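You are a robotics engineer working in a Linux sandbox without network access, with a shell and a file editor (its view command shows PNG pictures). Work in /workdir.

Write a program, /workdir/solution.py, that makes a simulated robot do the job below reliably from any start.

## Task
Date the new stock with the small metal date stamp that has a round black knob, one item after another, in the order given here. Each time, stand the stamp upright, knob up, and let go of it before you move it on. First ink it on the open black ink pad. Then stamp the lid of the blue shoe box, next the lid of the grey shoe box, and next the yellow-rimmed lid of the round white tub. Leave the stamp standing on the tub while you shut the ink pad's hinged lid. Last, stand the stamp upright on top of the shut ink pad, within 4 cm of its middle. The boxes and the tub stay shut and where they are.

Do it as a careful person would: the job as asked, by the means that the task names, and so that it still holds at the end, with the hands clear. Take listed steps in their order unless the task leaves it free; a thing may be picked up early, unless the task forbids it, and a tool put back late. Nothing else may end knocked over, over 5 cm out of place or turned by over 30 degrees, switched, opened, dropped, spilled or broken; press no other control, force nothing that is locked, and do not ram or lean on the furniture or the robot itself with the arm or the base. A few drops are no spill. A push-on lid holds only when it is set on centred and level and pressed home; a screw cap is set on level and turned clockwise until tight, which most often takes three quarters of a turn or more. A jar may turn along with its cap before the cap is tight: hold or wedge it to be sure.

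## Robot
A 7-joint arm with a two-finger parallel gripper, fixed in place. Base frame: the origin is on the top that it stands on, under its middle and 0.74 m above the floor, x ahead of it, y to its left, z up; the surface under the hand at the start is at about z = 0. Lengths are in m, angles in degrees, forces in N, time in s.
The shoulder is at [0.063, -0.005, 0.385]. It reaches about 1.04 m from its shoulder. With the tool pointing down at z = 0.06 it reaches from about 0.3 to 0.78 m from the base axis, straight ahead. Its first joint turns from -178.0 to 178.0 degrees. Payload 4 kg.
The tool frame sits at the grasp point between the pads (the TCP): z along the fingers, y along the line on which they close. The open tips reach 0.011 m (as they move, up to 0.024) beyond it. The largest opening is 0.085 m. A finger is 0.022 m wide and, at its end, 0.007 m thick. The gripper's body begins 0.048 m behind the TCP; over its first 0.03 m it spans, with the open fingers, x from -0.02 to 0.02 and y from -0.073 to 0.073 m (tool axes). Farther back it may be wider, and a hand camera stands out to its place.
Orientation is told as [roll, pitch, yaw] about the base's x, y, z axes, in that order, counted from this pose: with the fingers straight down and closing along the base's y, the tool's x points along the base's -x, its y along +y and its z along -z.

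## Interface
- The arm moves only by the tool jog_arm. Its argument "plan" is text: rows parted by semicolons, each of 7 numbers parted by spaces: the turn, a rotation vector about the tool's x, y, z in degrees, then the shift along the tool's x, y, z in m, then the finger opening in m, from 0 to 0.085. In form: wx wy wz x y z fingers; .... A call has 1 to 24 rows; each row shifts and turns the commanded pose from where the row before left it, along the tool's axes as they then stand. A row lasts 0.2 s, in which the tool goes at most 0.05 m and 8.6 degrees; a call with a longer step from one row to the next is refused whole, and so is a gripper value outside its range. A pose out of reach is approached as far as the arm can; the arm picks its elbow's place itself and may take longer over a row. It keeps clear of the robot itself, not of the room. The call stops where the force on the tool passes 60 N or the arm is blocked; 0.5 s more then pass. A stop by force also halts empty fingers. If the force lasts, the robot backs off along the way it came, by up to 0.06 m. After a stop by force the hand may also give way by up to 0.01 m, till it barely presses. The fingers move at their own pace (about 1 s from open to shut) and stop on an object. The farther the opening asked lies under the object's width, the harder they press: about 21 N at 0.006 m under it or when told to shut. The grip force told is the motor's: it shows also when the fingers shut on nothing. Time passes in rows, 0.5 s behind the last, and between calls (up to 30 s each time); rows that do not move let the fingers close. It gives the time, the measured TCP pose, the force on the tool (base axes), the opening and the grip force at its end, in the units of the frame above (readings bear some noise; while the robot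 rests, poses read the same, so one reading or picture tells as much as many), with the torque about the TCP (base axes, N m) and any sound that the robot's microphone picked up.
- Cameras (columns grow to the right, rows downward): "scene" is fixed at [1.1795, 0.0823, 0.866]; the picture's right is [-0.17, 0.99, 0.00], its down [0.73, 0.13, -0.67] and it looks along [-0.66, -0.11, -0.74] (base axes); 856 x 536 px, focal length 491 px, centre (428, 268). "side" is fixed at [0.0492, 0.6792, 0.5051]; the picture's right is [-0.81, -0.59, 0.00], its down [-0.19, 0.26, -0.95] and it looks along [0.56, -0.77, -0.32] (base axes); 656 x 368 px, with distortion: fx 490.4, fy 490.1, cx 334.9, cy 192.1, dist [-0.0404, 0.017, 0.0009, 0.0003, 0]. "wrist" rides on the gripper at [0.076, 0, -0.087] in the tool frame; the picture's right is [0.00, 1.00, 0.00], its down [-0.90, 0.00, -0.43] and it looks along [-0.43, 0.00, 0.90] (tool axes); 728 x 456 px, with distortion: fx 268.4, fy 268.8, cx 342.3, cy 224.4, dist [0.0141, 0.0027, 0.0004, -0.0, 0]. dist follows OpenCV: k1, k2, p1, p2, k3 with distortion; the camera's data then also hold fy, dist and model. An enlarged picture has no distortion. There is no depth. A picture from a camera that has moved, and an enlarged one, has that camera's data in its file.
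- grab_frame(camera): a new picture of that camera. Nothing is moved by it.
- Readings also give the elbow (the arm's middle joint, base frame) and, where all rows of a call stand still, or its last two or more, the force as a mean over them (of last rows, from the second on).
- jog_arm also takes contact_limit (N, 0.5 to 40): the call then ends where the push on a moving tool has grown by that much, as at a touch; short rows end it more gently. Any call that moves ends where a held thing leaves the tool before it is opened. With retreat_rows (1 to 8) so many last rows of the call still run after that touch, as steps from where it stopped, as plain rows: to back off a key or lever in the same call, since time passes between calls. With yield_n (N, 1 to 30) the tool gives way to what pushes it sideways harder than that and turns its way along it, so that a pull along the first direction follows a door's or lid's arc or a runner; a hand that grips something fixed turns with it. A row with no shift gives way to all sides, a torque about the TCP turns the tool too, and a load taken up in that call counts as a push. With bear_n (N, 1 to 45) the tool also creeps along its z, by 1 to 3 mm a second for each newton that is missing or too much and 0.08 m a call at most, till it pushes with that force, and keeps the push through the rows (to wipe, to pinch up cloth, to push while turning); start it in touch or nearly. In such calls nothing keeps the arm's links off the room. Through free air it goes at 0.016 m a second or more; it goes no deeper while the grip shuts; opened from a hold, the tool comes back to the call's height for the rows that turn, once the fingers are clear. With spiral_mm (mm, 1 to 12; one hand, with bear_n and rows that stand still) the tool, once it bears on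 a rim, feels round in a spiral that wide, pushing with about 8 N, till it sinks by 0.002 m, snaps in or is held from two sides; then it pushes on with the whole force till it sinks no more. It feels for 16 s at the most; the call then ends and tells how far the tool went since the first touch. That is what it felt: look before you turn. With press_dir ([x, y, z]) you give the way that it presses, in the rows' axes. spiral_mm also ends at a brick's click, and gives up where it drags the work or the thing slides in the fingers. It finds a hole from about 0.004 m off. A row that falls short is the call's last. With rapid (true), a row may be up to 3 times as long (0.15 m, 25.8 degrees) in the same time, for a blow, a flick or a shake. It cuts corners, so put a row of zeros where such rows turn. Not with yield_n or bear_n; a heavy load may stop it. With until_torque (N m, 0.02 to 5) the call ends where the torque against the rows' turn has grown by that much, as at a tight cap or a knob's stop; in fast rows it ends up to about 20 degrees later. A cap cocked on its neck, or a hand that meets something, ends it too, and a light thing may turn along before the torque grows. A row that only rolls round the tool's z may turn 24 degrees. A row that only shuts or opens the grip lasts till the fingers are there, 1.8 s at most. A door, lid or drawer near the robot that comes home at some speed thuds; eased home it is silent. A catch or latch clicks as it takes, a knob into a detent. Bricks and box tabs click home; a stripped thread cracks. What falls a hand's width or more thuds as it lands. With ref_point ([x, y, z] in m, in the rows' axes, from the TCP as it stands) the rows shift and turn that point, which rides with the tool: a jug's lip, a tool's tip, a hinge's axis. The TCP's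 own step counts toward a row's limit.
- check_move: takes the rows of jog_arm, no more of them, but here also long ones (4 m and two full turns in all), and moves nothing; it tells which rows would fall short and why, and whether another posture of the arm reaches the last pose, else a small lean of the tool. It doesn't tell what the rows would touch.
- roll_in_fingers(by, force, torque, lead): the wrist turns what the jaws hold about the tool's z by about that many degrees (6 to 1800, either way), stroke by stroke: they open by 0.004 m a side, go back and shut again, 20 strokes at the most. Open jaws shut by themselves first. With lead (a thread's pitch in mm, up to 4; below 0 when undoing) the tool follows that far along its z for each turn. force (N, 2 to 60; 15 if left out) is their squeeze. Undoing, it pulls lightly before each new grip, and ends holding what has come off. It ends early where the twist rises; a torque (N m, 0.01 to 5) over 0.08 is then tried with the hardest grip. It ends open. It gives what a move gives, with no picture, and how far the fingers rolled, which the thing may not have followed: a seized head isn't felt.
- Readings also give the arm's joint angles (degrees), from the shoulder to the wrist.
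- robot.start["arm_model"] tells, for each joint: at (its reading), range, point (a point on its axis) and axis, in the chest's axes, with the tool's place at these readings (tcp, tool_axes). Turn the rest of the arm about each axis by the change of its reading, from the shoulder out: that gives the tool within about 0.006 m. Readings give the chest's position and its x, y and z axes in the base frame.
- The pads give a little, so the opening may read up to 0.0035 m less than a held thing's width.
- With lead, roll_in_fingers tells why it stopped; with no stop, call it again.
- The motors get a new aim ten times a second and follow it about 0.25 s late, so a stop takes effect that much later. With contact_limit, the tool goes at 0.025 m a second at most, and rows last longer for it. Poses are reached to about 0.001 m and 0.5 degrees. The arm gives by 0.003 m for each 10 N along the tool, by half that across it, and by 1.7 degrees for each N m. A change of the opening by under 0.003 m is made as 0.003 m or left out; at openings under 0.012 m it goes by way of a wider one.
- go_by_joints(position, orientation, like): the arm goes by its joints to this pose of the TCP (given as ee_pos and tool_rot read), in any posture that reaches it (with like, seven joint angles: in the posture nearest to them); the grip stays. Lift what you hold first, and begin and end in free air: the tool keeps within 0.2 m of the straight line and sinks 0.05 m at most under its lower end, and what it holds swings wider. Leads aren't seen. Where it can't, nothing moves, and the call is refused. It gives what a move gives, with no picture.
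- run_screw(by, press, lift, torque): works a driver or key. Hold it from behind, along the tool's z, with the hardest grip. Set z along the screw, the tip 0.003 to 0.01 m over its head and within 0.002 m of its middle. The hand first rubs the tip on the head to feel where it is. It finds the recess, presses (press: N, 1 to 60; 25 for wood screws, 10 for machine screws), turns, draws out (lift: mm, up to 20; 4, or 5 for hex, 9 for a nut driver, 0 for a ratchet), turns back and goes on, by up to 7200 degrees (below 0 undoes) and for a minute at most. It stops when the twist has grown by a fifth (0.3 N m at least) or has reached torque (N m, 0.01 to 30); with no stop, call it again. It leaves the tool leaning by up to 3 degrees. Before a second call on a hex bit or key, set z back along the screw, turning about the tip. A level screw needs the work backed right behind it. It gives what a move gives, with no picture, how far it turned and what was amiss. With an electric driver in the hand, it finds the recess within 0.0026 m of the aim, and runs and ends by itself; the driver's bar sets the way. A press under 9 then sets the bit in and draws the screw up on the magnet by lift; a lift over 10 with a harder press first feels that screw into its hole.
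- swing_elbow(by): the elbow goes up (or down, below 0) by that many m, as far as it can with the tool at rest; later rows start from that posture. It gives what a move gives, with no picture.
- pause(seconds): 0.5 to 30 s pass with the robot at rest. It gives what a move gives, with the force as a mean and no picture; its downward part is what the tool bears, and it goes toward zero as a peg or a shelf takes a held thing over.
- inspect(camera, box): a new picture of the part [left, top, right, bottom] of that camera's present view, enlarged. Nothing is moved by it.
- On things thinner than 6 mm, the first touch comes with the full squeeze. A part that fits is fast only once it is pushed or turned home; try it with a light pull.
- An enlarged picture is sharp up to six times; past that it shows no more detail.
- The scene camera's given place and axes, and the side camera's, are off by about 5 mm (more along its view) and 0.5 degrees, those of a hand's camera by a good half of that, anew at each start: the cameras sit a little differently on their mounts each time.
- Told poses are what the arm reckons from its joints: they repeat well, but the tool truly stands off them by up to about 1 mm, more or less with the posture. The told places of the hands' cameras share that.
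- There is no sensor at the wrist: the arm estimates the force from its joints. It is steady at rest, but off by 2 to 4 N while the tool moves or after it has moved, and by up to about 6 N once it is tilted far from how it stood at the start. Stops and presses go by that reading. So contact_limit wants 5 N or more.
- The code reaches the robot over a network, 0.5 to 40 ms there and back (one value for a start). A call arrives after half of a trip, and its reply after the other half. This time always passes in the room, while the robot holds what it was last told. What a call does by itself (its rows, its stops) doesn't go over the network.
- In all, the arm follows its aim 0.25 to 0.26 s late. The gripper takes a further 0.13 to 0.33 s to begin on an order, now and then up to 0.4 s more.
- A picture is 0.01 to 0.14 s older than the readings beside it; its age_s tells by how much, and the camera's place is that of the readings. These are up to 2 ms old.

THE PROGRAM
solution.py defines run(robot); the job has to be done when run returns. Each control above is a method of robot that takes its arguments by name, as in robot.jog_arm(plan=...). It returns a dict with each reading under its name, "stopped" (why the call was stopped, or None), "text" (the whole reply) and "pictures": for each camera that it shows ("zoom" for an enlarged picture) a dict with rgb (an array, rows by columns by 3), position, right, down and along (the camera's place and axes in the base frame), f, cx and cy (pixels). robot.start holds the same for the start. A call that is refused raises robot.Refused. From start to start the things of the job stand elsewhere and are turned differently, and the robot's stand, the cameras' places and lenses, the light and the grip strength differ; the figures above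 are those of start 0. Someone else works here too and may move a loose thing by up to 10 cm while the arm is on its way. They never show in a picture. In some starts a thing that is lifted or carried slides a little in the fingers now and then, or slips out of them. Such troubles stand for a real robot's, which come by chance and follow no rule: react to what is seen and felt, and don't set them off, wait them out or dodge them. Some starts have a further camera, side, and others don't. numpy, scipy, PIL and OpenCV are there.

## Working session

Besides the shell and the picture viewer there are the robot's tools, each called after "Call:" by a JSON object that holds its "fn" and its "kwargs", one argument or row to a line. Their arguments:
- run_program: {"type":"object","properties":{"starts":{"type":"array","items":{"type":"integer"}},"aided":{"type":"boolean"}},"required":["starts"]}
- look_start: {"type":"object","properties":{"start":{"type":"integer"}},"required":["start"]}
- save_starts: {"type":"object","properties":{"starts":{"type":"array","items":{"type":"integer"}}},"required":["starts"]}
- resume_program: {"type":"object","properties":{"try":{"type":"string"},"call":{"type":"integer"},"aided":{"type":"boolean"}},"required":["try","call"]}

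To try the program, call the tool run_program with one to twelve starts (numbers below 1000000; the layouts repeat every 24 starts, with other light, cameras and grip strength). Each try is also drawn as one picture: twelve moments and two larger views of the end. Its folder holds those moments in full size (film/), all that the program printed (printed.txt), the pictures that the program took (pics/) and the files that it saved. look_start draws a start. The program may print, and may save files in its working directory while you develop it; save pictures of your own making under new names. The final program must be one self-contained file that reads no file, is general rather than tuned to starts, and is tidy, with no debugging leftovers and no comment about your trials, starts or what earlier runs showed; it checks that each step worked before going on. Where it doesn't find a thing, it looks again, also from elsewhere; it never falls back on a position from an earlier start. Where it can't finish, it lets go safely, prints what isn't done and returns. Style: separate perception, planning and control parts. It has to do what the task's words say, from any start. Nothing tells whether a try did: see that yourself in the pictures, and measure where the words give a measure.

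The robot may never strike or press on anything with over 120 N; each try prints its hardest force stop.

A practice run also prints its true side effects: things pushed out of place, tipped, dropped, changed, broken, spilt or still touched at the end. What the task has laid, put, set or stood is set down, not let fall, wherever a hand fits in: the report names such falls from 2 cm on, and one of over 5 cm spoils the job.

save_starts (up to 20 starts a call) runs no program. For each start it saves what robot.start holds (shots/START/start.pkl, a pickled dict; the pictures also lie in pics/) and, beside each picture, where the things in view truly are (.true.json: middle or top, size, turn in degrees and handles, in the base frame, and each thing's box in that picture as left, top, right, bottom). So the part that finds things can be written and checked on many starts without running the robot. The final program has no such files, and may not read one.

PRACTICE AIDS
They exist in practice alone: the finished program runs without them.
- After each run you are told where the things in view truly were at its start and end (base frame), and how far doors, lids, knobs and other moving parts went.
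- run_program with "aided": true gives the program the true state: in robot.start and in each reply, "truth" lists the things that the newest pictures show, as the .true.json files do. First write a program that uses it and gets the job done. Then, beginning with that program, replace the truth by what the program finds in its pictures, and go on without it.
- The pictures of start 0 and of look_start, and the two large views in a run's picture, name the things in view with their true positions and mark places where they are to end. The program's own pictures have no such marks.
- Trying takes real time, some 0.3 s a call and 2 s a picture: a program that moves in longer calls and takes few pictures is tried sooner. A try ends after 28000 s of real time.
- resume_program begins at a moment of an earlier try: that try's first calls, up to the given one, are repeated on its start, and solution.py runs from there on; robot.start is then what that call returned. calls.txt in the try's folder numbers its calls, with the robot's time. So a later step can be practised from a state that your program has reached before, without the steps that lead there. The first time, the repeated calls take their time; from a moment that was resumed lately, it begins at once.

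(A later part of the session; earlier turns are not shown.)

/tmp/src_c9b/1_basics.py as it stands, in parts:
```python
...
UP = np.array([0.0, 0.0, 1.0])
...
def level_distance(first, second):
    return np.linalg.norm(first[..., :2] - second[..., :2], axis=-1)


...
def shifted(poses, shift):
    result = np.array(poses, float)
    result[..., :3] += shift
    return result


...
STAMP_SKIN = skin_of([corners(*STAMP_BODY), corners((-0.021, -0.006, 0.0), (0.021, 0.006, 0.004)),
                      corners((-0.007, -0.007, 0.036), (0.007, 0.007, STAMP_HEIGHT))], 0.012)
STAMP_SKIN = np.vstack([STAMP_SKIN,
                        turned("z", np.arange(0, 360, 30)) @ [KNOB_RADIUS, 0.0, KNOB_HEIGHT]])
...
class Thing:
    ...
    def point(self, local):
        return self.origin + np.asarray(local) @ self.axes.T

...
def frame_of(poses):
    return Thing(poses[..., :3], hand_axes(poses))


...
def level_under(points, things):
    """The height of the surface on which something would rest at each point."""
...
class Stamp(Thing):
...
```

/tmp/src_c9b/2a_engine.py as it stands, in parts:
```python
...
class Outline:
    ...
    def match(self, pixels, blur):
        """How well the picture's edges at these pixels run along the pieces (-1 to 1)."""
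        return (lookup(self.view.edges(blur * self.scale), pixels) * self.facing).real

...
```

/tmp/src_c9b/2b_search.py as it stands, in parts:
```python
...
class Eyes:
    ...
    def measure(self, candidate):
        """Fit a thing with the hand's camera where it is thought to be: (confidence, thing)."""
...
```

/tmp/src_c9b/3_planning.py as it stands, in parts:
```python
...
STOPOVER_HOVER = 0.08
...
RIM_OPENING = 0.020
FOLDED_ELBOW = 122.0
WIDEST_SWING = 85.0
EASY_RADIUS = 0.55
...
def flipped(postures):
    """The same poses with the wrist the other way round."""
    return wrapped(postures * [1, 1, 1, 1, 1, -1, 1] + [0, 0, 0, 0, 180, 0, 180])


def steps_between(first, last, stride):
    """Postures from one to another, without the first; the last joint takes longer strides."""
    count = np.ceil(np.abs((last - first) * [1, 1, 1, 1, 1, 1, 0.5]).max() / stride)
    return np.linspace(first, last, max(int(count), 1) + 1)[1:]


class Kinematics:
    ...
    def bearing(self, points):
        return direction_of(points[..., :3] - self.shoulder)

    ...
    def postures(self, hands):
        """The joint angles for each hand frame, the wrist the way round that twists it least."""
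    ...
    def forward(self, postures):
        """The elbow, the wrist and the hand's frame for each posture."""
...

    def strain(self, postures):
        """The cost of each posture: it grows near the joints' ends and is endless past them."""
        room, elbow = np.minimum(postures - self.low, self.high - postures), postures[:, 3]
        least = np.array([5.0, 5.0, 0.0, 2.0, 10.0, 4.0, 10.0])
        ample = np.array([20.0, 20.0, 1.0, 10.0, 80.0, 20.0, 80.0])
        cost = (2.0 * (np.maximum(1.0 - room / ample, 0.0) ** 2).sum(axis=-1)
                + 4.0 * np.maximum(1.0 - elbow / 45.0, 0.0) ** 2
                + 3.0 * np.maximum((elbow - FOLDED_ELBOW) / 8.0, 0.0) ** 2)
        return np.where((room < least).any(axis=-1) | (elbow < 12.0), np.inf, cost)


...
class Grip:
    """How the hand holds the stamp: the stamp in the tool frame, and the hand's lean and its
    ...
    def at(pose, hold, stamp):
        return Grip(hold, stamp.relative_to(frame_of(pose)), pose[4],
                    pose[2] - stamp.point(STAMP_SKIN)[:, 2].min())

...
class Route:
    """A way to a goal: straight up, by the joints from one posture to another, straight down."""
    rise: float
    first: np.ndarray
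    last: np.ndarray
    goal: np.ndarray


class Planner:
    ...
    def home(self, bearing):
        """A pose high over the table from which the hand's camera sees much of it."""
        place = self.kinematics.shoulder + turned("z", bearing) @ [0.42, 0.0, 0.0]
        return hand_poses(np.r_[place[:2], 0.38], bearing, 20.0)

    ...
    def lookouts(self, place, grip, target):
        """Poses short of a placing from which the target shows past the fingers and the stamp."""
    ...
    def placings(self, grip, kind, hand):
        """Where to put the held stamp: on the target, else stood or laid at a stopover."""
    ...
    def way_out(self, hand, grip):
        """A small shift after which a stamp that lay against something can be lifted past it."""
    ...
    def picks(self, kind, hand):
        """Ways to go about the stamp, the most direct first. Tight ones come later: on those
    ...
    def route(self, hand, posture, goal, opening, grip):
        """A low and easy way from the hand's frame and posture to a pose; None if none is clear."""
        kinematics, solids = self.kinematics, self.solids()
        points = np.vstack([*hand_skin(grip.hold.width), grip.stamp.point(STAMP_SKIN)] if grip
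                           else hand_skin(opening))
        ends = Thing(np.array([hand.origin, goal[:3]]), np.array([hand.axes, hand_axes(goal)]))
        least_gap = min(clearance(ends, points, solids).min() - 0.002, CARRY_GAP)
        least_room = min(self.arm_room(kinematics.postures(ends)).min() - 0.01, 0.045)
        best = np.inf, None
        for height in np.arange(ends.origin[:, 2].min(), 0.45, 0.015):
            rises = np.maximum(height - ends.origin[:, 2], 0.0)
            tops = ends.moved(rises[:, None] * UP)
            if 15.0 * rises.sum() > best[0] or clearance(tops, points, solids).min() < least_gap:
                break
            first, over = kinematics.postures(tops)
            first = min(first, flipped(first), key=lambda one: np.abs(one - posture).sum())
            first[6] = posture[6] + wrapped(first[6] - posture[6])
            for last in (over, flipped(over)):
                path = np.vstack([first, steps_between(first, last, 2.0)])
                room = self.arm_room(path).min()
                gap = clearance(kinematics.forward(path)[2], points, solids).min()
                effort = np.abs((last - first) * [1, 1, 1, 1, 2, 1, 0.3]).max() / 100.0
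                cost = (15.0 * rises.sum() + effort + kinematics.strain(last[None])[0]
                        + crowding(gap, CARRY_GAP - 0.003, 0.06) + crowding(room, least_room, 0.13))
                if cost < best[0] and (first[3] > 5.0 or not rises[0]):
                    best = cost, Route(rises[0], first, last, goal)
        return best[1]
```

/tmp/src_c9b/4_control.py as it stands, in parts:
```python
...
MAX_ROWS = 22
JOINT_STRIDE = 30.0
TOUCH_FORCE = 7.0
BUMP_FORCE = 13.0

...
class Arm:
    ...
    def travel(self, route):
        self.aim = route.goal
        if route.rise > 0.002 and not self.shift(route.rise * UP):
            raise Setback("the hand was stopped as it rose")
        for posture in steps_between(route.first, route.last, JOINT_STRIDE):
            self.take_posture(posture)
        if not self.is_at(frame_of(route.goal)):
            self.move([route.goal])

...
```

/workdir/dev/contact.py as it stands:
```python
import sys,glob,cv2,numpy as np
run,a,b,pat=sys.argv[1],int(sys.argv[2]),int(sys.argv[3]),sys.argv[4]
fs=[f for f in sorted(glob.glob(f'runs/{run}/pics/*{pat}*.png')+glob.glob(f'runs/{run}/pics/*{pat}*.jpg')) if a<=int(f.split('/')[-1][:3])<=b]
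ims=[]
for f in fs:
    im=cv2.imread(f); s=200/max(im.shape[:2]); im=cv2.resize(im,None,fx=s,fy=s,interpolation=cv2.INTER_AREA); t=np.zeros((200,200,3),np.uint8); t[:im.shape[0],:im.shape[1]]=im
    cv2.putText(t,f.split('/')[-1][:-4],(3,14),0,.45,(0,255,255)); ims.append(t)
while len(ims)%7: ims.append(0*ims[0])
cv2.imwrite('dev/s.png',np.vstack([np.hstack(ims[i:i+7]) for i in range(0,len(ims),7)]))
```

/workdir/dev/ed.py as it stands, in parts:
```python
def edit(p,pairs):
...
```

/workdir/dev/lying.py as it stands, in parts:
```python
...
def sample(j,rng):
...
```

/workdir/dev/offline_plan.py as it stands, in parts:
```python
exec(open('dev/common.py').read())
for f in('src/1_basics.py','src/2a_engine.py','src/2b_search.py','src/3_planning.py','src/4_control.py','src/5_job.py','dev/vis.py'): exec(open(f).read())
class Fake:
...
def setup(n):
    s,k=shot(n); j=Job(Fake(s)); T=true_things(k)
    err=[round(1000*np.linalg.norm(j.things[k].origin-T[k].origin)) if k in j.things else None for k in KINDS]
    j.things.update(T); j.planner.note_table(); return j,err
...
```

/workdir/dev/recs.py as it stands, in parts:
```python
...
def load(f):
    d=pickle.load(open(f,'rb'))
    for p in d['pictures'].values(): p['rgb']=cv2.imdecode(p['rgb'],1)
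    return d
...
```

```bash
cd /workdir && cat dev/lying.py | head -50
```

```text
import sys
args=sys.argv[1:]; __name__='x'
exec(open('dev/offline_plan.py').read())
import os
HARD=int(os.environ.get('HARD',0))
if os.environ.get('NOBANK'): BANKS=np.zeros(1)
def sample(j,rng):
    T=j.things; order=[Pad,BlueBox,GreyBox,Tub,Pad]
    while True:
        i=rng.integers(4); a,b=T[order[i]].origin,T[order[i+1]].origin
        p=a+(b-a)*rng.uniform()+np.r_[rng.normal(0,.045,2),0]
        side=rng.uniform()<.15
        ax=turned('z',rng.uniform(0,360))@turned('x',90. if side else 88.)@turned('z',90. if side else 0.)
        others=[t for k,t in T.items() if k is not Stamp]
        lev=float(level_under(p,others))
        if 0<lev<.05: continue
        st=Stamp(p-ax@[0,0,.03],ax); sk=st.point(STAMP_SKIN); st=st.moved((lev-sk[:,2].min()+.0005)*UP)
        if gaps(st.point(STAMP_SKIN),solids_of(others)).min()<0: continue
        if HARD and not lev:
            way=turned('z',rng.uniform(0,360))[:,0]; d=0
            while gaps(st.moved((d+.002)*way+.004*UP).point(STAMP_SKIN),solids_of(others)+j.planner.solids()[:1]).min()>0.001 and d<.1: d+=.002
            if d>=.1: continue
            st=st.moved(d*way)
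        if HARD and lev: continue
        return st,order[i+1],lev
def simulate(j,st,kind):
    pl,K=j.planner,j.kinematics; j.things[Stamp]=st; pl.pushes_tried.clear()
    hand=pl.home(K.bearing(st.origin)); post=K.postures(frame_of(hand)); out=''
    def go(goal,op,grip):
        nonlocal hand,post
        r=pl.route(frame_of(hand),post,goal,op,grip)
        if r: hand,post=goal,r.last
        return bool(r)
    for _ in range(10):
        mv=next((m for m in pl.picks(kind,hand) if go(backed_off(m.pose,.1),READY_OPENING,None)),None)
        if mv is None: return out+' NOPICK'
        if mv.push is not None:
            pl.pushes_tried.append((j.things[Stamp].body,unit(mv.push))); j.things[Stamp]=j.things[Stamp].moved(mv.push-.009*unit(mv.push)); out+=' push%d'%(100*np.linalg.norm(mv.push)); hand=backed_off(shifted(mv.pose,mv.push),.1); continue
        hand=mv.pose; post=min(K.postures(frame_of(hand)),flipped(K.postures(frame_of(hand))),key=lambda q:np.abs(q-post).sum())
        g=Grip.at(mv.pose,mv.hold,j.things.pop(Stamp))
        if not st.upright: hand=shifted(hand,pl.way_out(frame_of(hand),g))
        pc=next((m for m in pl.placings(g,kind,hand) if go(shifted(m.pose,(HOVER_HEIGHT if m.on_target else STOPOVER_HOVER)*UP),0.,g)),None)
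        if pc is None: return out+' NOPLACE'
        j.things[Stamp]=g.stamp.placed_in(frame_of(pc.pose)); hand=backed_off(pc.pose,.1)
        if pc.on_target: return out+' L%d ok'%mv.pose[4]
        out+=' %s%d '%('L' if mv.hold.on_knob else 'B',mv.pose[4])+('stand' if j.things[Stamp].upright else 'lay')
    return out+' LOOP'
if args and args[0]!='-':
  for n in range(int(args[0]),int(args[1])):
    j,_=setup(n); rng=np.random.default_rng(n)
```

```bash
cd /workdir && cat > /tmp/e3.py <<'E'
import sys; sys.path.insert(0,'dev')
from ed import edit
edit('3_planning.py',[
("FOLDED_ELBOW = 122.0\n","JOINT_STRIDE = 30.0\nFOLDED_ELBOW = 122.0\n"),
("    def strain(self, postures):",
'''    def level_steps(self, first, last):
        """Postures from one to another, the shoulder pitched so that the hand does not sag."""
        steps = np.vstack([first, steps_between(first, last, JOINT_STRIDE)])
        points = self.forward(steps)[2].origin
        sag = np.linspace(points[0, 2], points[-1, 2], len(steps)) - points[:, 2]
        steps[:, 1] -= np.degrees(sag / level_distance(points, self.shoulder))
        return steps

    def strain(self, postures):'''),
('''    """A way to a goal: straight up, by the joints from one posture to another, straight down."""
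    rise: float
    first: np.ndarray
    last: np.ndarray
''','''    """A way to a goal: straight up, by the joints through some postures, straight down."""
    rise: float
    postures: np.ndarray
'''),
("""                path = np.vstack([first, steps_between(first, last, 2.0)])
""","""                steps = kinematics.level_steps(first, last)
                path = np.vstack([first, *map(steps_between, steps, steps[1:], [2.0] * len(steps))])
"""),
("Route(rises[0], first, last, goal)","Route(rises[0], steps[1:], goal)")])
edit('4_control.py',[("JOINT_STRIDE = 30.0\n",""),("steps_between(route.first, route.last, JOINT_STRIDE)","route.postures")])
E
python3 /tmp/e3.py
cat > dev/carry.py <<'E'
import sys,os
A=sys.argv[1:]; sys.argv=['x','-']
src=open('dev/lying.py').read().replace("exec(open('dev/offline_plan.py').read())","exec(open('dev/offline_plan.py').read().replace(\"'src/\",\"'%s/\"%A[0]))").replace("r.last","(r.last if hasattr(r,'last') else r.postures[-1])")
exec(src)
def steps_of(K,hand,post,r):
    if hasattr(r,'last'): return np.vstack([r.first,steps_between(r.first,r.last,30.)])
    f=K.postures(frame_of(shifted(hand,r.rise*UP))); f=min(f,flipped(f),key=lambda q:np.abs(q-post).sum()); return np.vstack([f,r.postures])
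def carry(j,st,kind):
    pl,K=j.planner,j.kinematics; j.things[Stamp]=st; hand=pl.home(K.bearing(st.origin))
    mv=next(pl.picks(kind,hand),None)
    if mv is None or mv.hold is None: return None
    hand=mv.pose; post=K.postures(frame_of(hand)); g=Grip.at(mv.pose,mv.hold,j.things.pop(Stamp))
    if not st.upright: hand=shifted(hand,pl.way_out(frame_of(hand),g))
    for m in pl.placings(g,kind,hand):
        for stop in (pl.lookouts(m.pose,g,j.things[kind]) if m.on_target else [shifted(m.pose,STOPOVER_HOVER*UP)]):
            r=pl.route(frame_of(hand),post,stop,0.,g)
            if r:
                s=steps_of(K,hand,post,r); path=np.vstack([np.linspace(a,b,8) for a,b in zip(s,s[1:])]); H=K.forward(path)[2]
                pts=H.origin[:,None]+g.stamp.point(STAMP_SKIN)@H.axes.transpose(0,2,1); low=pts[...,2].min(1)
                return [low.mean(),low.max(),r.rise,(low-level_under(pts.mean(1),list(j.things.values()))).mean(),len(s)-1]
    return [np.nan]*5
N=[];Ly=[]
for n in range(int(A[1]),int(A[2])):
    j,_=setup(n); T=j.things; st=T[Stamp]; rng=np.random.default_rng(n); row=[]
    for kind in (Pad,BlueBox,GreyBox,Tub,Pad):
        if len(row)==4: keep=T[Pad]; T[Pad]=replace(keep,lid_angle=0.)
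        row.append(carry(j,st,kind)); st=Stamp(T[kind].origin+T[kind].top*UP)
    T[Pad]=keep; N.append(row)
    for c in range(3):
        st,kind,lev=sample(j,rng); r=carry(j,st,kind)
        if r: Ly.append(r)
np.set_printoptions(precision=3,suppress=True)
print(A[0],'mean,max,rise,over surface,steps'); print(np.nanmean(N,0),np.isnan(N).sum()); print('lying',np.nanmean(Ly,0),np.nanmax(Ly,0),np.isnan(Ly).sum(),len(Ly))
E
(OMP_NUM_THREADS=1 timeout 570 python3 dev/carry.py /tmp/src_c9b 0 24 > /tmp/ca.txt 2>&1 & OMP_NUM_THREADS=1 timeout 570 python3 dev/carry.py src 0 24 > /tmp/cb.txt 2>&1; wait); cat /tmp/ca.txt /tmp/cb.txt
```

```text
/tmp/src_c9b mean,max,rise,over surface,steps
[[0.091 0.1   0.091 0.09  2.042]
 [0.161 0.171 0.13  0.115 2.917]
 [0.177 0.186 0.059 0.104 3.125]
 [0.173 0.181 0.051 0.131 2.875]
 [0.163 0.169 0.055 0.136 2.958]] 0
lying [0.163 0.196 0.102 0.121 3.5  ] [0.251 0.296 0.255 0.216 6.   ] 0 64
src mean,max,rise,over surface,steps
[[0.091 0.097 0.088 0.09  2.042]
 [0.158 0.164 0.141 0.113 3.   ]
 [0.172 0.175 0.054 0.094 3.   ]
 [0.166 0.168 0.048 0.124 2.708]
 [0.161 0.163 0.051 0.135 2.958]] 0
lying [0.159 0.178 0.087 0.117 3.469] [0.233 0.237 0.195 0.182 6.   ] 0 64
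```

```bash
cd /workdir && python3 - <<'E'
import glob,re,numpy as np,collections
C=collections.Counter(); seqs=[]
for f in sorted(glob.glob('runs/*/log.txt')):
    L=open(f).read().split('\n')
    if not any('go_' in l for l in L): continue
    tilt=0; seq=''; cur=None; op=None
    for l in L:
        if l.startswith('<< measure(Stamp'):
            tilt=int(re.findall(r'tilt (\d+)',l.split('->')[1])[0])
        m=re.match(r'\s+\d+ (jog|go_) \S+ \[.*?\] \[.*?\] (\S+) ',l)
        if l.startswith('>> put_stamp'): seq+='L' if tilt>20 else 'u'; ops=[]
        if m and 'held thing left' in l: seq+='!'
    for k in 'Lu': C[k]+=seq.count(k); C[k+'!']+=seq.count(k+'!')
    if '!' in seq or 'L' in seq: seqs.append(f[5:-8].replace('start','')+':'+seq)
print(C); print(' '.join(seqs))
E
cat dev/drop.py
```

```text
Counter({'u': 307, 'L': 112, 'L!': 9, 'u!': 8})
008_4:uu!Luuuuu 010_12:uuuu!LLuu 012_0:LLLL!LLLL 012_4:!LL! 012_9:LLLLLLLLLLL! 013_15:L 013_17:uLLL 013_18:LLLuL 013_6:LLLLLLL 013_9:Lu 015_15:L!LLLLL!LLL 015_18:LLLuu 015_2:LLLLLLLLu 016_24:uuuuuu!LLu 017_18:LLLuLL 018_19:LL 019_14:LLL 019_17:LLLL!L! 019_19:L 019_3:uLLL 019_9:uL 021_14:LLuLLLLL 021_19:uLL!L!L 021_3:uLLLL 021_7:LLLLLLuLL 025_23:u!Luuuu 029_54:u!LLuuuu 049_261:u!u!LLuuuu!LL

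DROPS=4
def _steps(self):
    arm=self.arm; robot=arm.robot; rng=np.random.default_rng(int(abs(robot.start['pictures']['scene']['position'][0])*1e6)%100000+SEED); order=[Pad,BlueBox,GreyBox,Tub,Pad]
    def make(i):
        state={}
        def work():
            kind=order[i+1]
            if not state:
                if not arm.grip:
                    self.take_stamp(kind); return False
                T=self.things; a,b=T[order[i]].origin,T[kind].origin
                for _ in range(60):
                    p=a+(b-a)*rng.uniform(.1,.9)+np.r_[rng.normal(0,.02,2),0]
                    pose=np.r_[p[:2],rng.uniform(.235,.27),self.kinematics.bearing(p)+rng.uniform(-50,50),arm.grip.lean+rng.uniform(-25,25),0]
                    if np.isfinite(self.planner.cost(pose[None],.03,self.planner.solids())[0]) and self.travel(pose): break
                state['t']=arm.reading['clock']; v=arm.frame.axes.T@unit(b-a)*.015
                robot.jog_arm(plan='; '.join('0 0 0 %.4f %.4f %.4f 0.04'%tuple(v) for _ in range(5)))
                robot.log('DROP',i,np.round(pose,3).tolist())
                arm.order(robot.jog_arm,plan='0 0 0 0 0 0 0')
            done=self.stand_stamp_on(kind)
            if done: print('   OK',kind.__name__,'after %.0f s'%(arm.reading['clock']-state['t']),'call',robot.n)
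            return done
        return work
    return [('survey',self.survey)]+[('drop%d'%k,make(int(rng.integers(4)))) for k in range(DROPS)]
Job.steps=_steps
ROUNDS_PER_STEP=12
def extra_traces(trace,tap):
    f=Job.find
    def find(self,last):
        f(self,last)
        if isinstance(last,Stamp): print('   found',brief(self.things[Stamp],tap),'call',tap.n)
    Job.find=find
```

```bash
cd /workdir && cat > /tmp/e4.py <<'E'
import sys; sys.path.insert(0,'dev')
from ed import edit
edit('3_planning.py',[("np.degrees(sag / level_distance(points, self.shoulder))","np.degrees(sag / level_distance(points, self.shoulder).clip(0.3))"),
("""        \"\"\"Postures from one to another, the shoulder pitched so that the hand does not sag.\"\"\"""",
 """        \"\"\"Postures from one to another, the shoulder pitched so that the hand neither sags nor
        arches on its way; what it holds can then be carried low.\"\"\""""),
(("                steps = kinematics.level_steps(first, last)","                room = self"),
"""                steps = kinematics.level_steps(first, last)
                path = np.vstack(np.linspace(steps[:-1], steps[1:], 15))
""")])
E
python3 /tmp/e4.py; sed -i 's/r\.last/r.postures[-1]/g' dev/lying.py dev/offline_plan.py; sed -i "s/\.replace(\"r.last\",.*\")$//" dev/carry.py; sed -n '/def route/,$p' src/3_planning.py; cat dev/seed.py; bash dev/build.sh dev/tap.py dev/seed.py dev/drop.py; awk 'length>100' src/*.py
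```

```text
    def route(self, hand, posture, goal, opening, grip):
        """A low and easy way from the hand's frame and posture to a pose; None if none is clear."""
        kinematics, solids = self.kinematics, self.solids()
        points = np.vstack([*hand_skin(grip.hold.width), grip.stamp.point(STAMP_SKIN)] if grip
                           else hand_skin(opening))
        ends = Thing(np.array([hand.origin, goal[:3]]), np.array([hand.axes, hand_axes(goal)]))
        least_gap = min(clearance(ends, points, solids).min() - 0.002, CARRY_GAP)
        least_room = min(self.arm_room(kinematics.postures(ends)).min() - 0.01, 0.045)
        best = np.inf, None
        for height in np.arange(ends.origin[:, 2].min(), 0.45, 0.015):
            rises = np.maximum(height - ends.origin[:, 2], 0.0)
            tops = ends.moved(rises[:, None] * UP)
            if 15.0 * rises.sum() > best[0] or clearance(tops, points, solids).min() < least_gap:
                break
            first, over = kinematics.postures(tops)
            first = min(first, flipped(first), key=lambda one: np.abs(one - posture).sum())
            first[6] = posture[6] + wrapped(first[6] - posture[6])
            for last in (over, flipped(over)):
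                steps = kinematics.level_steps(first, last)
                path = np.vstack(np.linspace(steps[:-1], steps[1:], 15))
                room = self.arm_room(path).min()
                gap = clearance(kinematics.forward(path)[2], points, solids).min()
                effort = np.abs((last - first) * [1, 1, 1, 1, 2, 1, 0.3]).max() / 100.0
                cost = (15.0 * rises.sum() + effort + kinematics.strain(last[None])[0]
                        + crowding(gap, CARRY_GAP - 0.003, 0.06) + crowding(room, least_room, 0.13))
                if cost < best[0] and (first[3] > 5.0 or not rises[0]):
                    best = cost, Route(rises[0], steps[1:], goal)
        return best[1]


SEED=7
```

Call:
{"fn": "run_program", "kwargs": {
  "starts": [14,7,16,21],
  "aided": true
}}

```text
start 14: the program ran to its end; ended at 558 s after 316 calls; force stops 0; side effects: dater was dropped, not set down; picture: runs/053_start14/film.png
truly, at the start (base frame, m): date stamp middle [0.427, 0.024, 0.041], turned -45.0 degrees; ink pad middle [0.679, 0.143, 0.007], turned 13.0 degrees; box lid middle [0.82, -0.139, 0.102], turned 180.0 degrees; box lid middle [0.4, -0.139, 0.102], turned 180.0 degrees; lid middle [0.86, 0.06, 0.106], turned 30.0 degrees; ink pad lid middle [0.667, 0.196, 0.04], turned to 110.1 degrees (shut 0.0, open 180.0); green-striped trainer middle [0.032, -0.331, 0.447], turned -90.0 degrees; trail shoe middle [0.031, -0.338, 0.278], turned -89.0 degrees; shoe box middle [0.4, -0.139, 0.058], turned 180.0 degrees
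truly, at the end (base frame, m): date stamp middle [0.862, 0.061, 0.151], turned 24.0 degrees; ink pad middle [0.679, 0.143, 0.007], turned 13.0 degrees; box lid middle [0.82, -0.139, 0.102], turned 180.0 degrees; box lid middle [0.396, -0.137, 0.102], turned -179.0 degrees; lid middle [0.86, 0.06, 0.106], turned 30.0 degrees; ink pad lid middle [0.667, 0.196, 0.04], turned to 110.1 degrees (shut 0.0, open 180.0); soda crystals tub middle [0.86, 0.06, 0.054], turned 30.0 degrees; shoe box middle [0.82, -0.139, 0.058], turned 180.0 degrees
truly, parts that move: ink pad lid turns from 0 (shut) to 180 (open) degrees: 110.1 at the start, 110.1 to 110.1 on the way, 110.1 at the end
   found Stamp([0.734, 0.05, 0.024] yaw 10 tilt 90 dir -125 ERR [1, 1, 0] tyaw -125.0 ttilt 90) call 38
   OK Pad after 102 s call 86
   found Stamp([0.694, -0.119, 0.12] yaw -13 tilt 0 dir 0 ERR [0, 1, 0] tyaw 167.0 ttilt 0) call 112
   OK GreyBox after 43 s call 132
   found Stamp([0.57, -0.116, 0.024] yaw -142 tilt 90 dir 83 ERR [1, 1, 0] tyaw -96.0 ttilt 90) call 152
   found Stamp([0.565, -0.138, 0.024] yaw -163 tilt 90 dir 62 ERR [1, 1, 0] tyaw -117.0 ttilt 90) call 174
   found Stamp([0.563, -0.155, 0.024] yaw -176 tilt 90 dir 49 ERR [1, 0, 0] tyaw -133.0 ttilt 90) call 195
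   found Stamp([0.562, -0.162, 0.024] yaw 180 tilt 90 dir 45 ERR [1, 1, 0] tyaw -136.0 ttilt 90) call 219
   found Stamp([0.549, -0.033, 0.024] yaw -170 tilt 90 dir 55 ERR [2, 1, 0] tyaw -144.0 ttilt 90) call 245
   OK GreyBox after 249 s call 269
   found Stamp([0.548, -0.091, 0.12] yaw 9 tilt 0 dir 0 ERR [1, 1, -1] tyaw 9.0 ttilt 2) call 294
   OK Tub after 46 s call 315
calls 316 pics 79 clock 557.9 cpu 116 {'take_stamp': 13, 'put_stamp': 5, 'push_stamp': 4, 'find': 8, 'shut_pad': 0, 'go_home': 1}

start 7: the program ran to its end; ended at 674 s after 321 calls; force stops 0; side effects: dater tipped; dater was dropped, not set down; picture: runs/053_start7/film.png
truly, at the start (base frame, m): date stamp middle [0.564, 0.419, 0.041], turned -131.0 degrees; ink pad middle [0.552, 0.07, 0.007], turned -3.0 degrees; box lid middle [0.294, -0.17, 0.102], turned 90.0 degrees; box lid middle [0.294, 0.25, 0.102], turned 90.0 degrees; lid middle [0.481, -0.089, 0.106], turned -23.0 degrees; ink pad lid middle [0.555, 0.124, 0.04], turned to 110.1 degrees (shut 0.0, open 180.0); green-striped trainer middle [0.07, 0.618, 0.447], turned 180.0 degrees; shoe box middle [0.294, 0.25, 0.058], turned 90.0 degrees; trail shoe middle [0.062, 0.619, 0.278], turned -179.0 degrees; green-striped trainer middle [0.069, 0.731, 0.446], turned 179.0 degrees; knit trainer middle [0.055, 0.628, 0.623], turned -178.0 degrees; trail shoe middle [0.06, 0.731, 0.277], turned 179.0 degrees; mesh trainer middle [0.062, 0.629, 0.101], turned -179.0 degrees
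truly, at the end (base frame, m): date stamp middle [0.208, 0.082, 0.022], turned -1.0 degrees; ink pad middle [0.552, 0.07, 0.007], turned -3.0 degrees; box lid middle [0.294, -0.17, 0.102], turned 90.0 degrees; box lid middle [0.294, 0.25, 0.102], turned 90.0 degrees; lid middle [0.481, -0.089, 0.106], turned -23.0 degrees; ink pad lid middle [0.555, 0.124, 0.04], turned to 110.1 degrees (shut 0.0, open 180.0); soda crystals tub middle [0.481, -0.089, 0.054], turned -23.0 degrees; shoe box middle [0.294, -0.17, 0.058], turned 90.0 degrees; shoe box middle [0.294, 0.25, 0.058], turned 90.0 degrees
truly, parts that move: ink pad lid turns from 0 (shut) to 180 (open) degrees: 110.1 at the start, 110.1 to 110.1 on the way, 110.1 at the end
SETBACK 320 671.1 find the stamp is nowhere to be seen
Not done: drop0, drop1, drop2, drop3 (the stamp is nowhere to be seen).
calls 321 pics 93 clock 674.3 cpu 131 {'take_stamp': 3, 'put_stamp': 0, 'push_stamp': 0, 'find': 1, 'shut_pad': 0, 'go_home': 1}

start 16: the program ran to its end; ended at 470 s after 274 calls; force stops 0; side effects: dater was dropped, not set down; picture: runs/053_start16/film.png
truly, at the start (base frame, m): date stamp middle [0.3, -0.05, 0.041], turned -26.0 degrees; ink pad middle [0.747, 0.012, 0.007], turned -3.0 degrees; box lid middle [0.888, -0.22, 0.102], turned 180.0 degrees; box lid middle [0.468, -0.22, 0.102], turned 180.0 degrees; lid middle [1.023, 0.101, 0.106], turned 171.0 degrees; ink pad lid middle [0.75, 0.066, 0.04], turned to 110.1 degrees (shut 0.0, open 180.0); green-striped trainer middle [0.132, -0.381, 0.447], turned -90.0 degrees; shoe box middle [0.468, -0.22, 0.058], turned 180.0 degrees; trail shoe middle [0.131, -0.388, 0.278], turned -89.0 degrees; knit trainer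 middle [0.121, -0.395, 0.623], turned -88.0 degrees
truly, at the end (base frame, m): date stamp middle [1.023, 0.105, 0.151], turned -158.0 degrees; ink pad middle [0.747, 0.012, 0.007], turned -4.0 degrees; box lid middle [0.891, -0.225, 0.102], turned -178.0 degrees; box lid middle [0.468, -0.22, 0.102], turned 180.0 degrees; lid middle [1.023, 0.101, 0.106], turned 171.0 degrees; ink pad lid middle [0.75, 0.067, 0.04], turned to 110.3 degrees (shut 0.0, open 180.0); soda crystals tub middle [1.023, 0.101, 0.054], turned 171.0 degrees; shoe box middle [0.891, -0.225, 0.058], turned -178.0 degrees; shoe check card middle [1.228, 0.099, 0.001], turned -176.0 degrees
truly, parts that move: ink pad lid turns from 0 (shut) to 180 (open) degrees: 110.1 at the start, 110.1 to 110.3 on the way, 110.3 at the end
MOVED 59.0 box0 [0.888, -0.22, 0.102] [0.887, -0.225, 0.102] 180.0 -178.0
   found Stamp([0.734, -0.053, 0.013] yaw -35 tilt 88 dir -125 ERR [-1, 1, 0] tyaw 144.0 ttilt 88) call 43
   OK BlueBox after 104 s call 91
   found Stamp([0.768, -0.104, 0.024] yaw -107 tilt 90 dir 118 ERR [0, 0, 0] tyaw 118.0 ttilt 90) call 118
   OK BlueBox after 77 s call 153
MOVED 290.2 box0 [0.887, -0.227, 0.102] [0.891, -0.225, 0.102] -178.0 -178.0
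   found Stamp([0.703, -0.206, 0.0] yaw -6 tilt 0 dir 0 ERR [0, 1, -1] tyaw 173.0 ttilt 0) call 180
   OK GreyBox after 58 s call 202
   found Stamp([0.559, -0.225, 0.151] yaw -46 tilt 105 dir -47 ERR [0, 1, -1] tyaw -46.0 ttilt 104) call 228
   OK Tub after 98 s call 273
calls 274 pics 65 clock 469.8 cpu 63 {'take_stamp': 10, 'put_stamp': 6, 'push_stamp': 0, 'find': 5, 'shut_pad': 0, 'go_home': 1}

start 21: the program ran to its end; ended at 709 s after 355 calls; force stops 0; side effects: dater tipped; dater was dropped, not set down; picture: runs/053_start21/film.png
truly, at the start (base frame, m): date stamp middle [0.422, 0.406, 0.041], turned -155.0 degrees; ink pad middle [0.473, 0.092, 0.007], turned 132.0 degrees; box lid middle [0.278, -0.17, 0.102], turned 90.0 degrees; box lid middle [0.278, 0.25, 0.102], turned 90.0 degrees; lid middle [0.495, -0.218, 0.106], turned 16.0 degrees; ink pad lid middle [0.433, 0.056, 0.04], turned to 110.1 degrees (shut 0.0, open 180.0); shoe box middle [0.278, 0.25, 0.058], turned 90.0 degrees
truly, at the end (base frame, m): date stamp middle [0.382, 0.052, 0.014], turned -69.0 degrees; ink pad middle [0.473, 0.092, 0.007], turned 132.0 degrees; box lid middle [0.285, -0.172, 0.102], turned 88.0 degrees; box lid middle [0.278, 0.25, 0.102], turned 90.0 degrees; lid middle [0.495, -0.218, 0.106], turned 16.0 degrees; ink pad lid middle [0.433, 0.056, 0.04], turned to 110.1 degrees (shut 0.0, open 180.0); shoe box middle [0.278, 0.25, 0.058], turned 90.0 degrees
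truly, parts that move: ink pad lid turns from 0 (shut) to 180 (open) degrees: 110.1 at the start, 110.1 to 110.1 on the way, 110.1 at the end
   found Stamp([0.442, -0.048, 0.013] yaw -152 tilt 88 dir 118 ERR [-1, -1, 0] tyaw -153.0 ttilt 88) call 36
   OK Tub after 104 s call 89
   found Stamp([0.304, 0.021, 0.013] yaw 112 tilt 88 dir 22 ERR [-1, -1, 0] tyaw -68.0 ttilt 88) call 116
   found Stamp([0.296, 0.031, 0.013] yaw 105 tilt 88 dir 15 ERR [-1, -2, 0] tyaw -74.0 ttilt 88) call 135
   found Stamp([0.282, 0.041, 0.013] yaw 99 tilt 88 dir 9 ERR [-1, -1, 0] tyaw -81.0 ttilt 88) call 158
   found Stamp([0.284, 0.042, 0.013] yaw 104 tilt 88 dir 14 ERR [0, -1, 0] tyaw -76.0 ttilt 88) call 178
MOVED 382.6 box0 [0.276, -0.169, 0.102] [0.286, -0.172, 0.102] 91.0 88.0
   found Stamp([0.489, 0.049, 0.013] yaw 44 tilt 0 dir 0 ERR [107, -3, 39] tyaw -69.0 ttilt 88) call 239
   found Stamp([0.393, -0.707, 0.0] yaw 87 tilt 0 dir 0 ERR [11, -759, 26] tyaw -69.0 ttilt 88) call 302
SETBACK 320 641.5 travel_for there is no way to reach it
SETBACK 354 704.0 find the stamp is nowhere to be seen
Not done: drop1, drop2, drop3 (the stamp is nowhere to be seen).
calls 355 pics 109 clock 709.0 cpu 201 {'take_stamp': 13, 'put_stamp': 2, 'push_stamp': 4, 'find': 8, 'shut_pad': 0, 'go_home': 2}
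```

```bash
cd /workdir && f=runs/053_start21/log.txt; L=$(grep -n "^   2[01][0-9] " $f | head -1 | cut -d: -f1); tail -n +$L $f | grep -v "^   [0-9]* \(go_\|gra\)\|^      \|review\|>> examine\|<< measure" | cut -c1-330 | head -42; python3 dev/contact.py 053_start21 255 330 "zoom"
```

```text
   200 inspect {'camera': 'wrist', 'box': [231, 63, 452, 284]}
   201 jog 403.7 [0.439, 0.1398, 0.1626] [0.2, 0.3, -160.0] 0.0849 [21, 33, 1, 114, 0, 33, 0] [0, 1, -1]  
   204 jog 411.4 [0.4669, 0.1072, 0.1324] [-0.1, 9.8, -79.4] 0.0849 [5, 39, -3, 111, -15, 31, 106] [0, -1, -1]  
   205 inspect {'camera': 'wrist', 'box': [232, 64, 453, 285]}
   206 jog 413.1 [0.4667, 0.1071, 0.1475] [0.0, 9.8, -79.4] 0.0849 [5, 37, -3, 111, -15, 33, 105] [-1, -1, -1]  
   210 jog 423.7 [0.4588, 0.1487, 0.1398] [-0.3, -9.9, 140.3] 0.0849 [15, 41, 1, 105, -13, 41, -44] [0, 0, 0]  
   211 inspect {'camera': 'wrist', 'box': [233, 64, 454, 285]}
<< examine -> [0.239, Stamp([0.475, 0.133, 0.009] yaw 134 tilt 0 dir 0 ERR [93, 81, 35] tyaw -69.0 ttilt 88)]  2.5s
   212 jog 425.4 [0.4586, 0.1485, 0.1551] [-0.3, -9.9, 140.3] 0.0849 [15, 39, 1, 104, -13, 43, -44] [0, 0, -2]  
<< candidates(Stamp([0.356, 0.023, 0.014] yaw 104 tilt 88 dir 14), [.., .., ..], 6) -> [[0.281, Stamp([0.344, 0.376, 0.133] yaw 98 tilt 88 dir 8 ERR [3, 330, 120] tyaw -69.0 ttilt 88)], [0.259, Stamp([0.481, 0.038, 0.013] yaw 52 tilt 0 dir 0 ERR [99, -14, 39] tyaw -69.0 ttilt 88)]]  4.0s
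   220 inspect {'camera': 'wrist', 'box': [232, 63, 453, 285]}
   223 inspect {'camera': 'wrist', 'box': [231, 62, 453, 284]}
   226 jog 452.9 [0.4285, 0.2765, 0.1751] [-0.2, 59.6, -82.6] 0.0849 [0, 53, -2, 114, -76, 60, 165] [0, -1, -2]  
   227 inspect {'camera': 'wrist', 'box': [231, 64, 453, 285]}
<< examine -> [0.209, Stamp([0.377, 0.362, 0.144] yaw 63 tilt 90 dir -72 ERR [7, 271, 130] tyaw -69.0 ttilt 88)]  2.5s
   228 jog 454.7 [0.4285, 0.2764, 0.1898] [-0.1, 59.5, -82.6] 0.0849 [0, 51, -2, 115, -75, 61, 163] [-1, -1, -2]  
   232 inspect {'camera': 'wrist', 'box': [231, 65, 452, 285]}
   235 inspect {'camera': 'wrist', 'box': [232, 65, 453, 286]}
   239 inspect {'camera': 'wrist', 'box': [232, 45, 457, 270]}
<< examine -> [0.402, Stamp([0.489, 0.049, 0.013] yaw 44 tilt 0 dir 0 ERR [107, -3, 39] tyaw -69.0 ttilt 88)]  6.3s
<< find -> None  20.0s
   241 jog 489.2 [0.4641, 0.0009, 0.1936] [0.1, 9.8, -114.9] 0.0521 [-8, 29, -2, 116, -16, 33, 85] [0, -2, 0]  
<< travel_for(..) -> Move([0.489, 0.049, 0.083, 36.484, -20.0, 0.0] Hold(height=0.07, width=0.03, opening=0.052) False)  1.4s
   244 inspect {'camera': 'wrist', 'box': [229, 96, 456, 323]}
<< candidates(Stamp([0.489, 0.049, 0.013] yaw 44 tilt 0 dir 0), [..]) -> []  0.8s
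<< sight(Stamp) -> False  2.9s
>> find(Stamp([0.489, 0.049, 0.013] yaw 44 tilt 0 dir 0))
   246 jog 499.6 [0.5163, 0.0688, 0.1771] [-0.1, -20.0, -143.6] 0.0849 [14, 48, 0, 81, 8, 70, 19] [0, 0, 1]  
<< candidates(Stamp([0.489, 0.049, 0.013] yaw 44 tilt 0 dir 0), [.., .., ..], 6) -> [[0.287, Stamp([0.39, 0.147, 0.019] yaw 90 tilt 88 dir 0 ERR [48, 95, 7] tyaw -69.0 ttilt 88)]]  3.4s
   253 jog 509.6 [0.4394, 0.1391, 0.1382] [0.1, 0.0, -159.5] 0.0849 [20, 37, 0, 114, 1, 29, 0] [-1, 0, 1]  
   254 inspect {'camera': 'wrist', 'box': [231, 64, 451, 284]}
   255 jog 511.3 [0.439, 0.1392, 0.1624] [0.1, 0.1, -159.5] 0.0849 [20, 34, 0, 114, 1, 33, 0] [-1, 0, 0]  
   258 jog 519.1 [0.4669, 0.1063, 0.1315] [-0.1, 9.9, -79.7] 0.0849 [5, 39, -3, 111, -15, 31, 106] [0, -1, 0]  
   259 inspect {'camera': 'wrist', 'box': [232, 63, 454, 285]}
   263 inspect {'camera': 'wrist', 'box': [232, 64, 453, 285]}
<< examine -> [0.245, Stamp([0.474, 0.134, 0.009] yaw 122 tilt 0 dir 0 ERR [92, 82, 35] tyaw -69.0 ttilt 88)]  2.2s
<< candidates(Stamp([0.489, 0.049, 0.013] yaw 44 tilt 0 dir 0), [.., .., ..], 6) -> [[0.268, Stamp([0.39, 0.147, 0.019] yaw 90 tilt 88 dir -0 ERR [48, 94, 7] tyaw -69.0 ttilt 88)]]  3.1s
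<< candidates(Stamp([0.489, 0.049, 0.013] yaw 44 tilt 0 dir 0), [.., .., ..], 6) -> [[0.284, Stamp([0.39, 0.146, 0.019] yaw 90 tilt 88 dir -0 ERR [48, 94, 7] tyaw -69.0 ttilt 88)]]  3.0s
<< candidates(Stamp([0.489, 0.049, 0.013] yaw 44 tilt 0 dir 0), [.., .., ..], None, 6) -> [[0.418, Stamp([0.548, -0.924, 0.0] yaw 94 tilt 0 dir 0 ERR [166, -976, 26] tyaw -69.0 ttilt 88)], [0.409, Stamp([0.545, -0.901, 0.0] yaw 94 tilt 0 dir 0 ERR [163, -953, 26] tyaw -69.0 ttilt 88)], [0.403, Stamp([0.547, -0.915, 0.0] yaw 94 t
<< examine -> [0.000, Stamp([0.548, -0.924, 0.0] yaw 94 tilt 0 dir 0 ERR [166, -976, 26] tyaw -69.0 ttilt 88)]  0.0s
   284 jog 573.6 [0.3285, -0.673, 0.1475] [-0.1, 60.2, 98.9] 0.0849 [-72, 62, -17, 101, 150, 49, -154] [0, 2, 1]  
   285 inspect {'camera': 'wrist', 'box': [273, 104, 414, 245]}
```

View /workdir/runs/053_start21/film/11_709s.png

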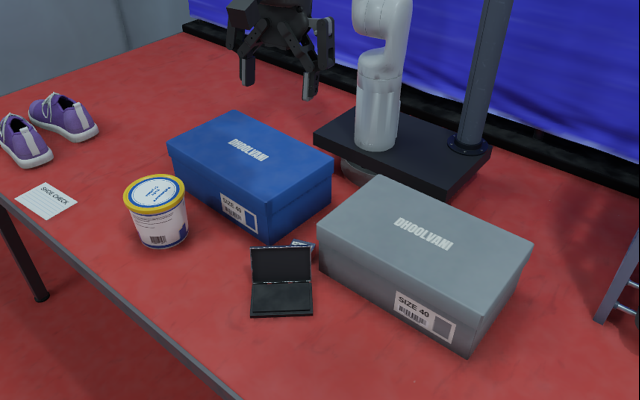

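```bash
cd /workdir && python3 - <<'E'
import glob,cv2,numpy as np,pickle
ims=[]
for run,calls in (('053_start21',range(186,256)),('053_start7',range(20,110))):
    k=0
    for c in calls:
        try: r=pickle.load(open(f'runs/{run}/rec{c:03d}.pkl','rb'))
        except FileNotFoundError: continue
        if 'wrist' in r['pictures'] and r['reading']['ee_pos'][2]>.22 and k<3:
            im=cv2.imdecode(r['pictures']['wrist']['rgb'],1)[...,::-1].copy(); im=cv2.resize(im,(520,326),interpolation=cv2.INTER_AREA); cv2.putText(im,f'{run} {c}',(3,14),0,.5,(0,255,255)); ims.append(im); k+=1
while len(ims)<6: ims.append(0*ims[0])
cv2.imwrite('dev/s.png',np.vstack([np.hstack(ims[:3]),np.hstack(ims[3:])]))
E
```

```text
(no output)
```

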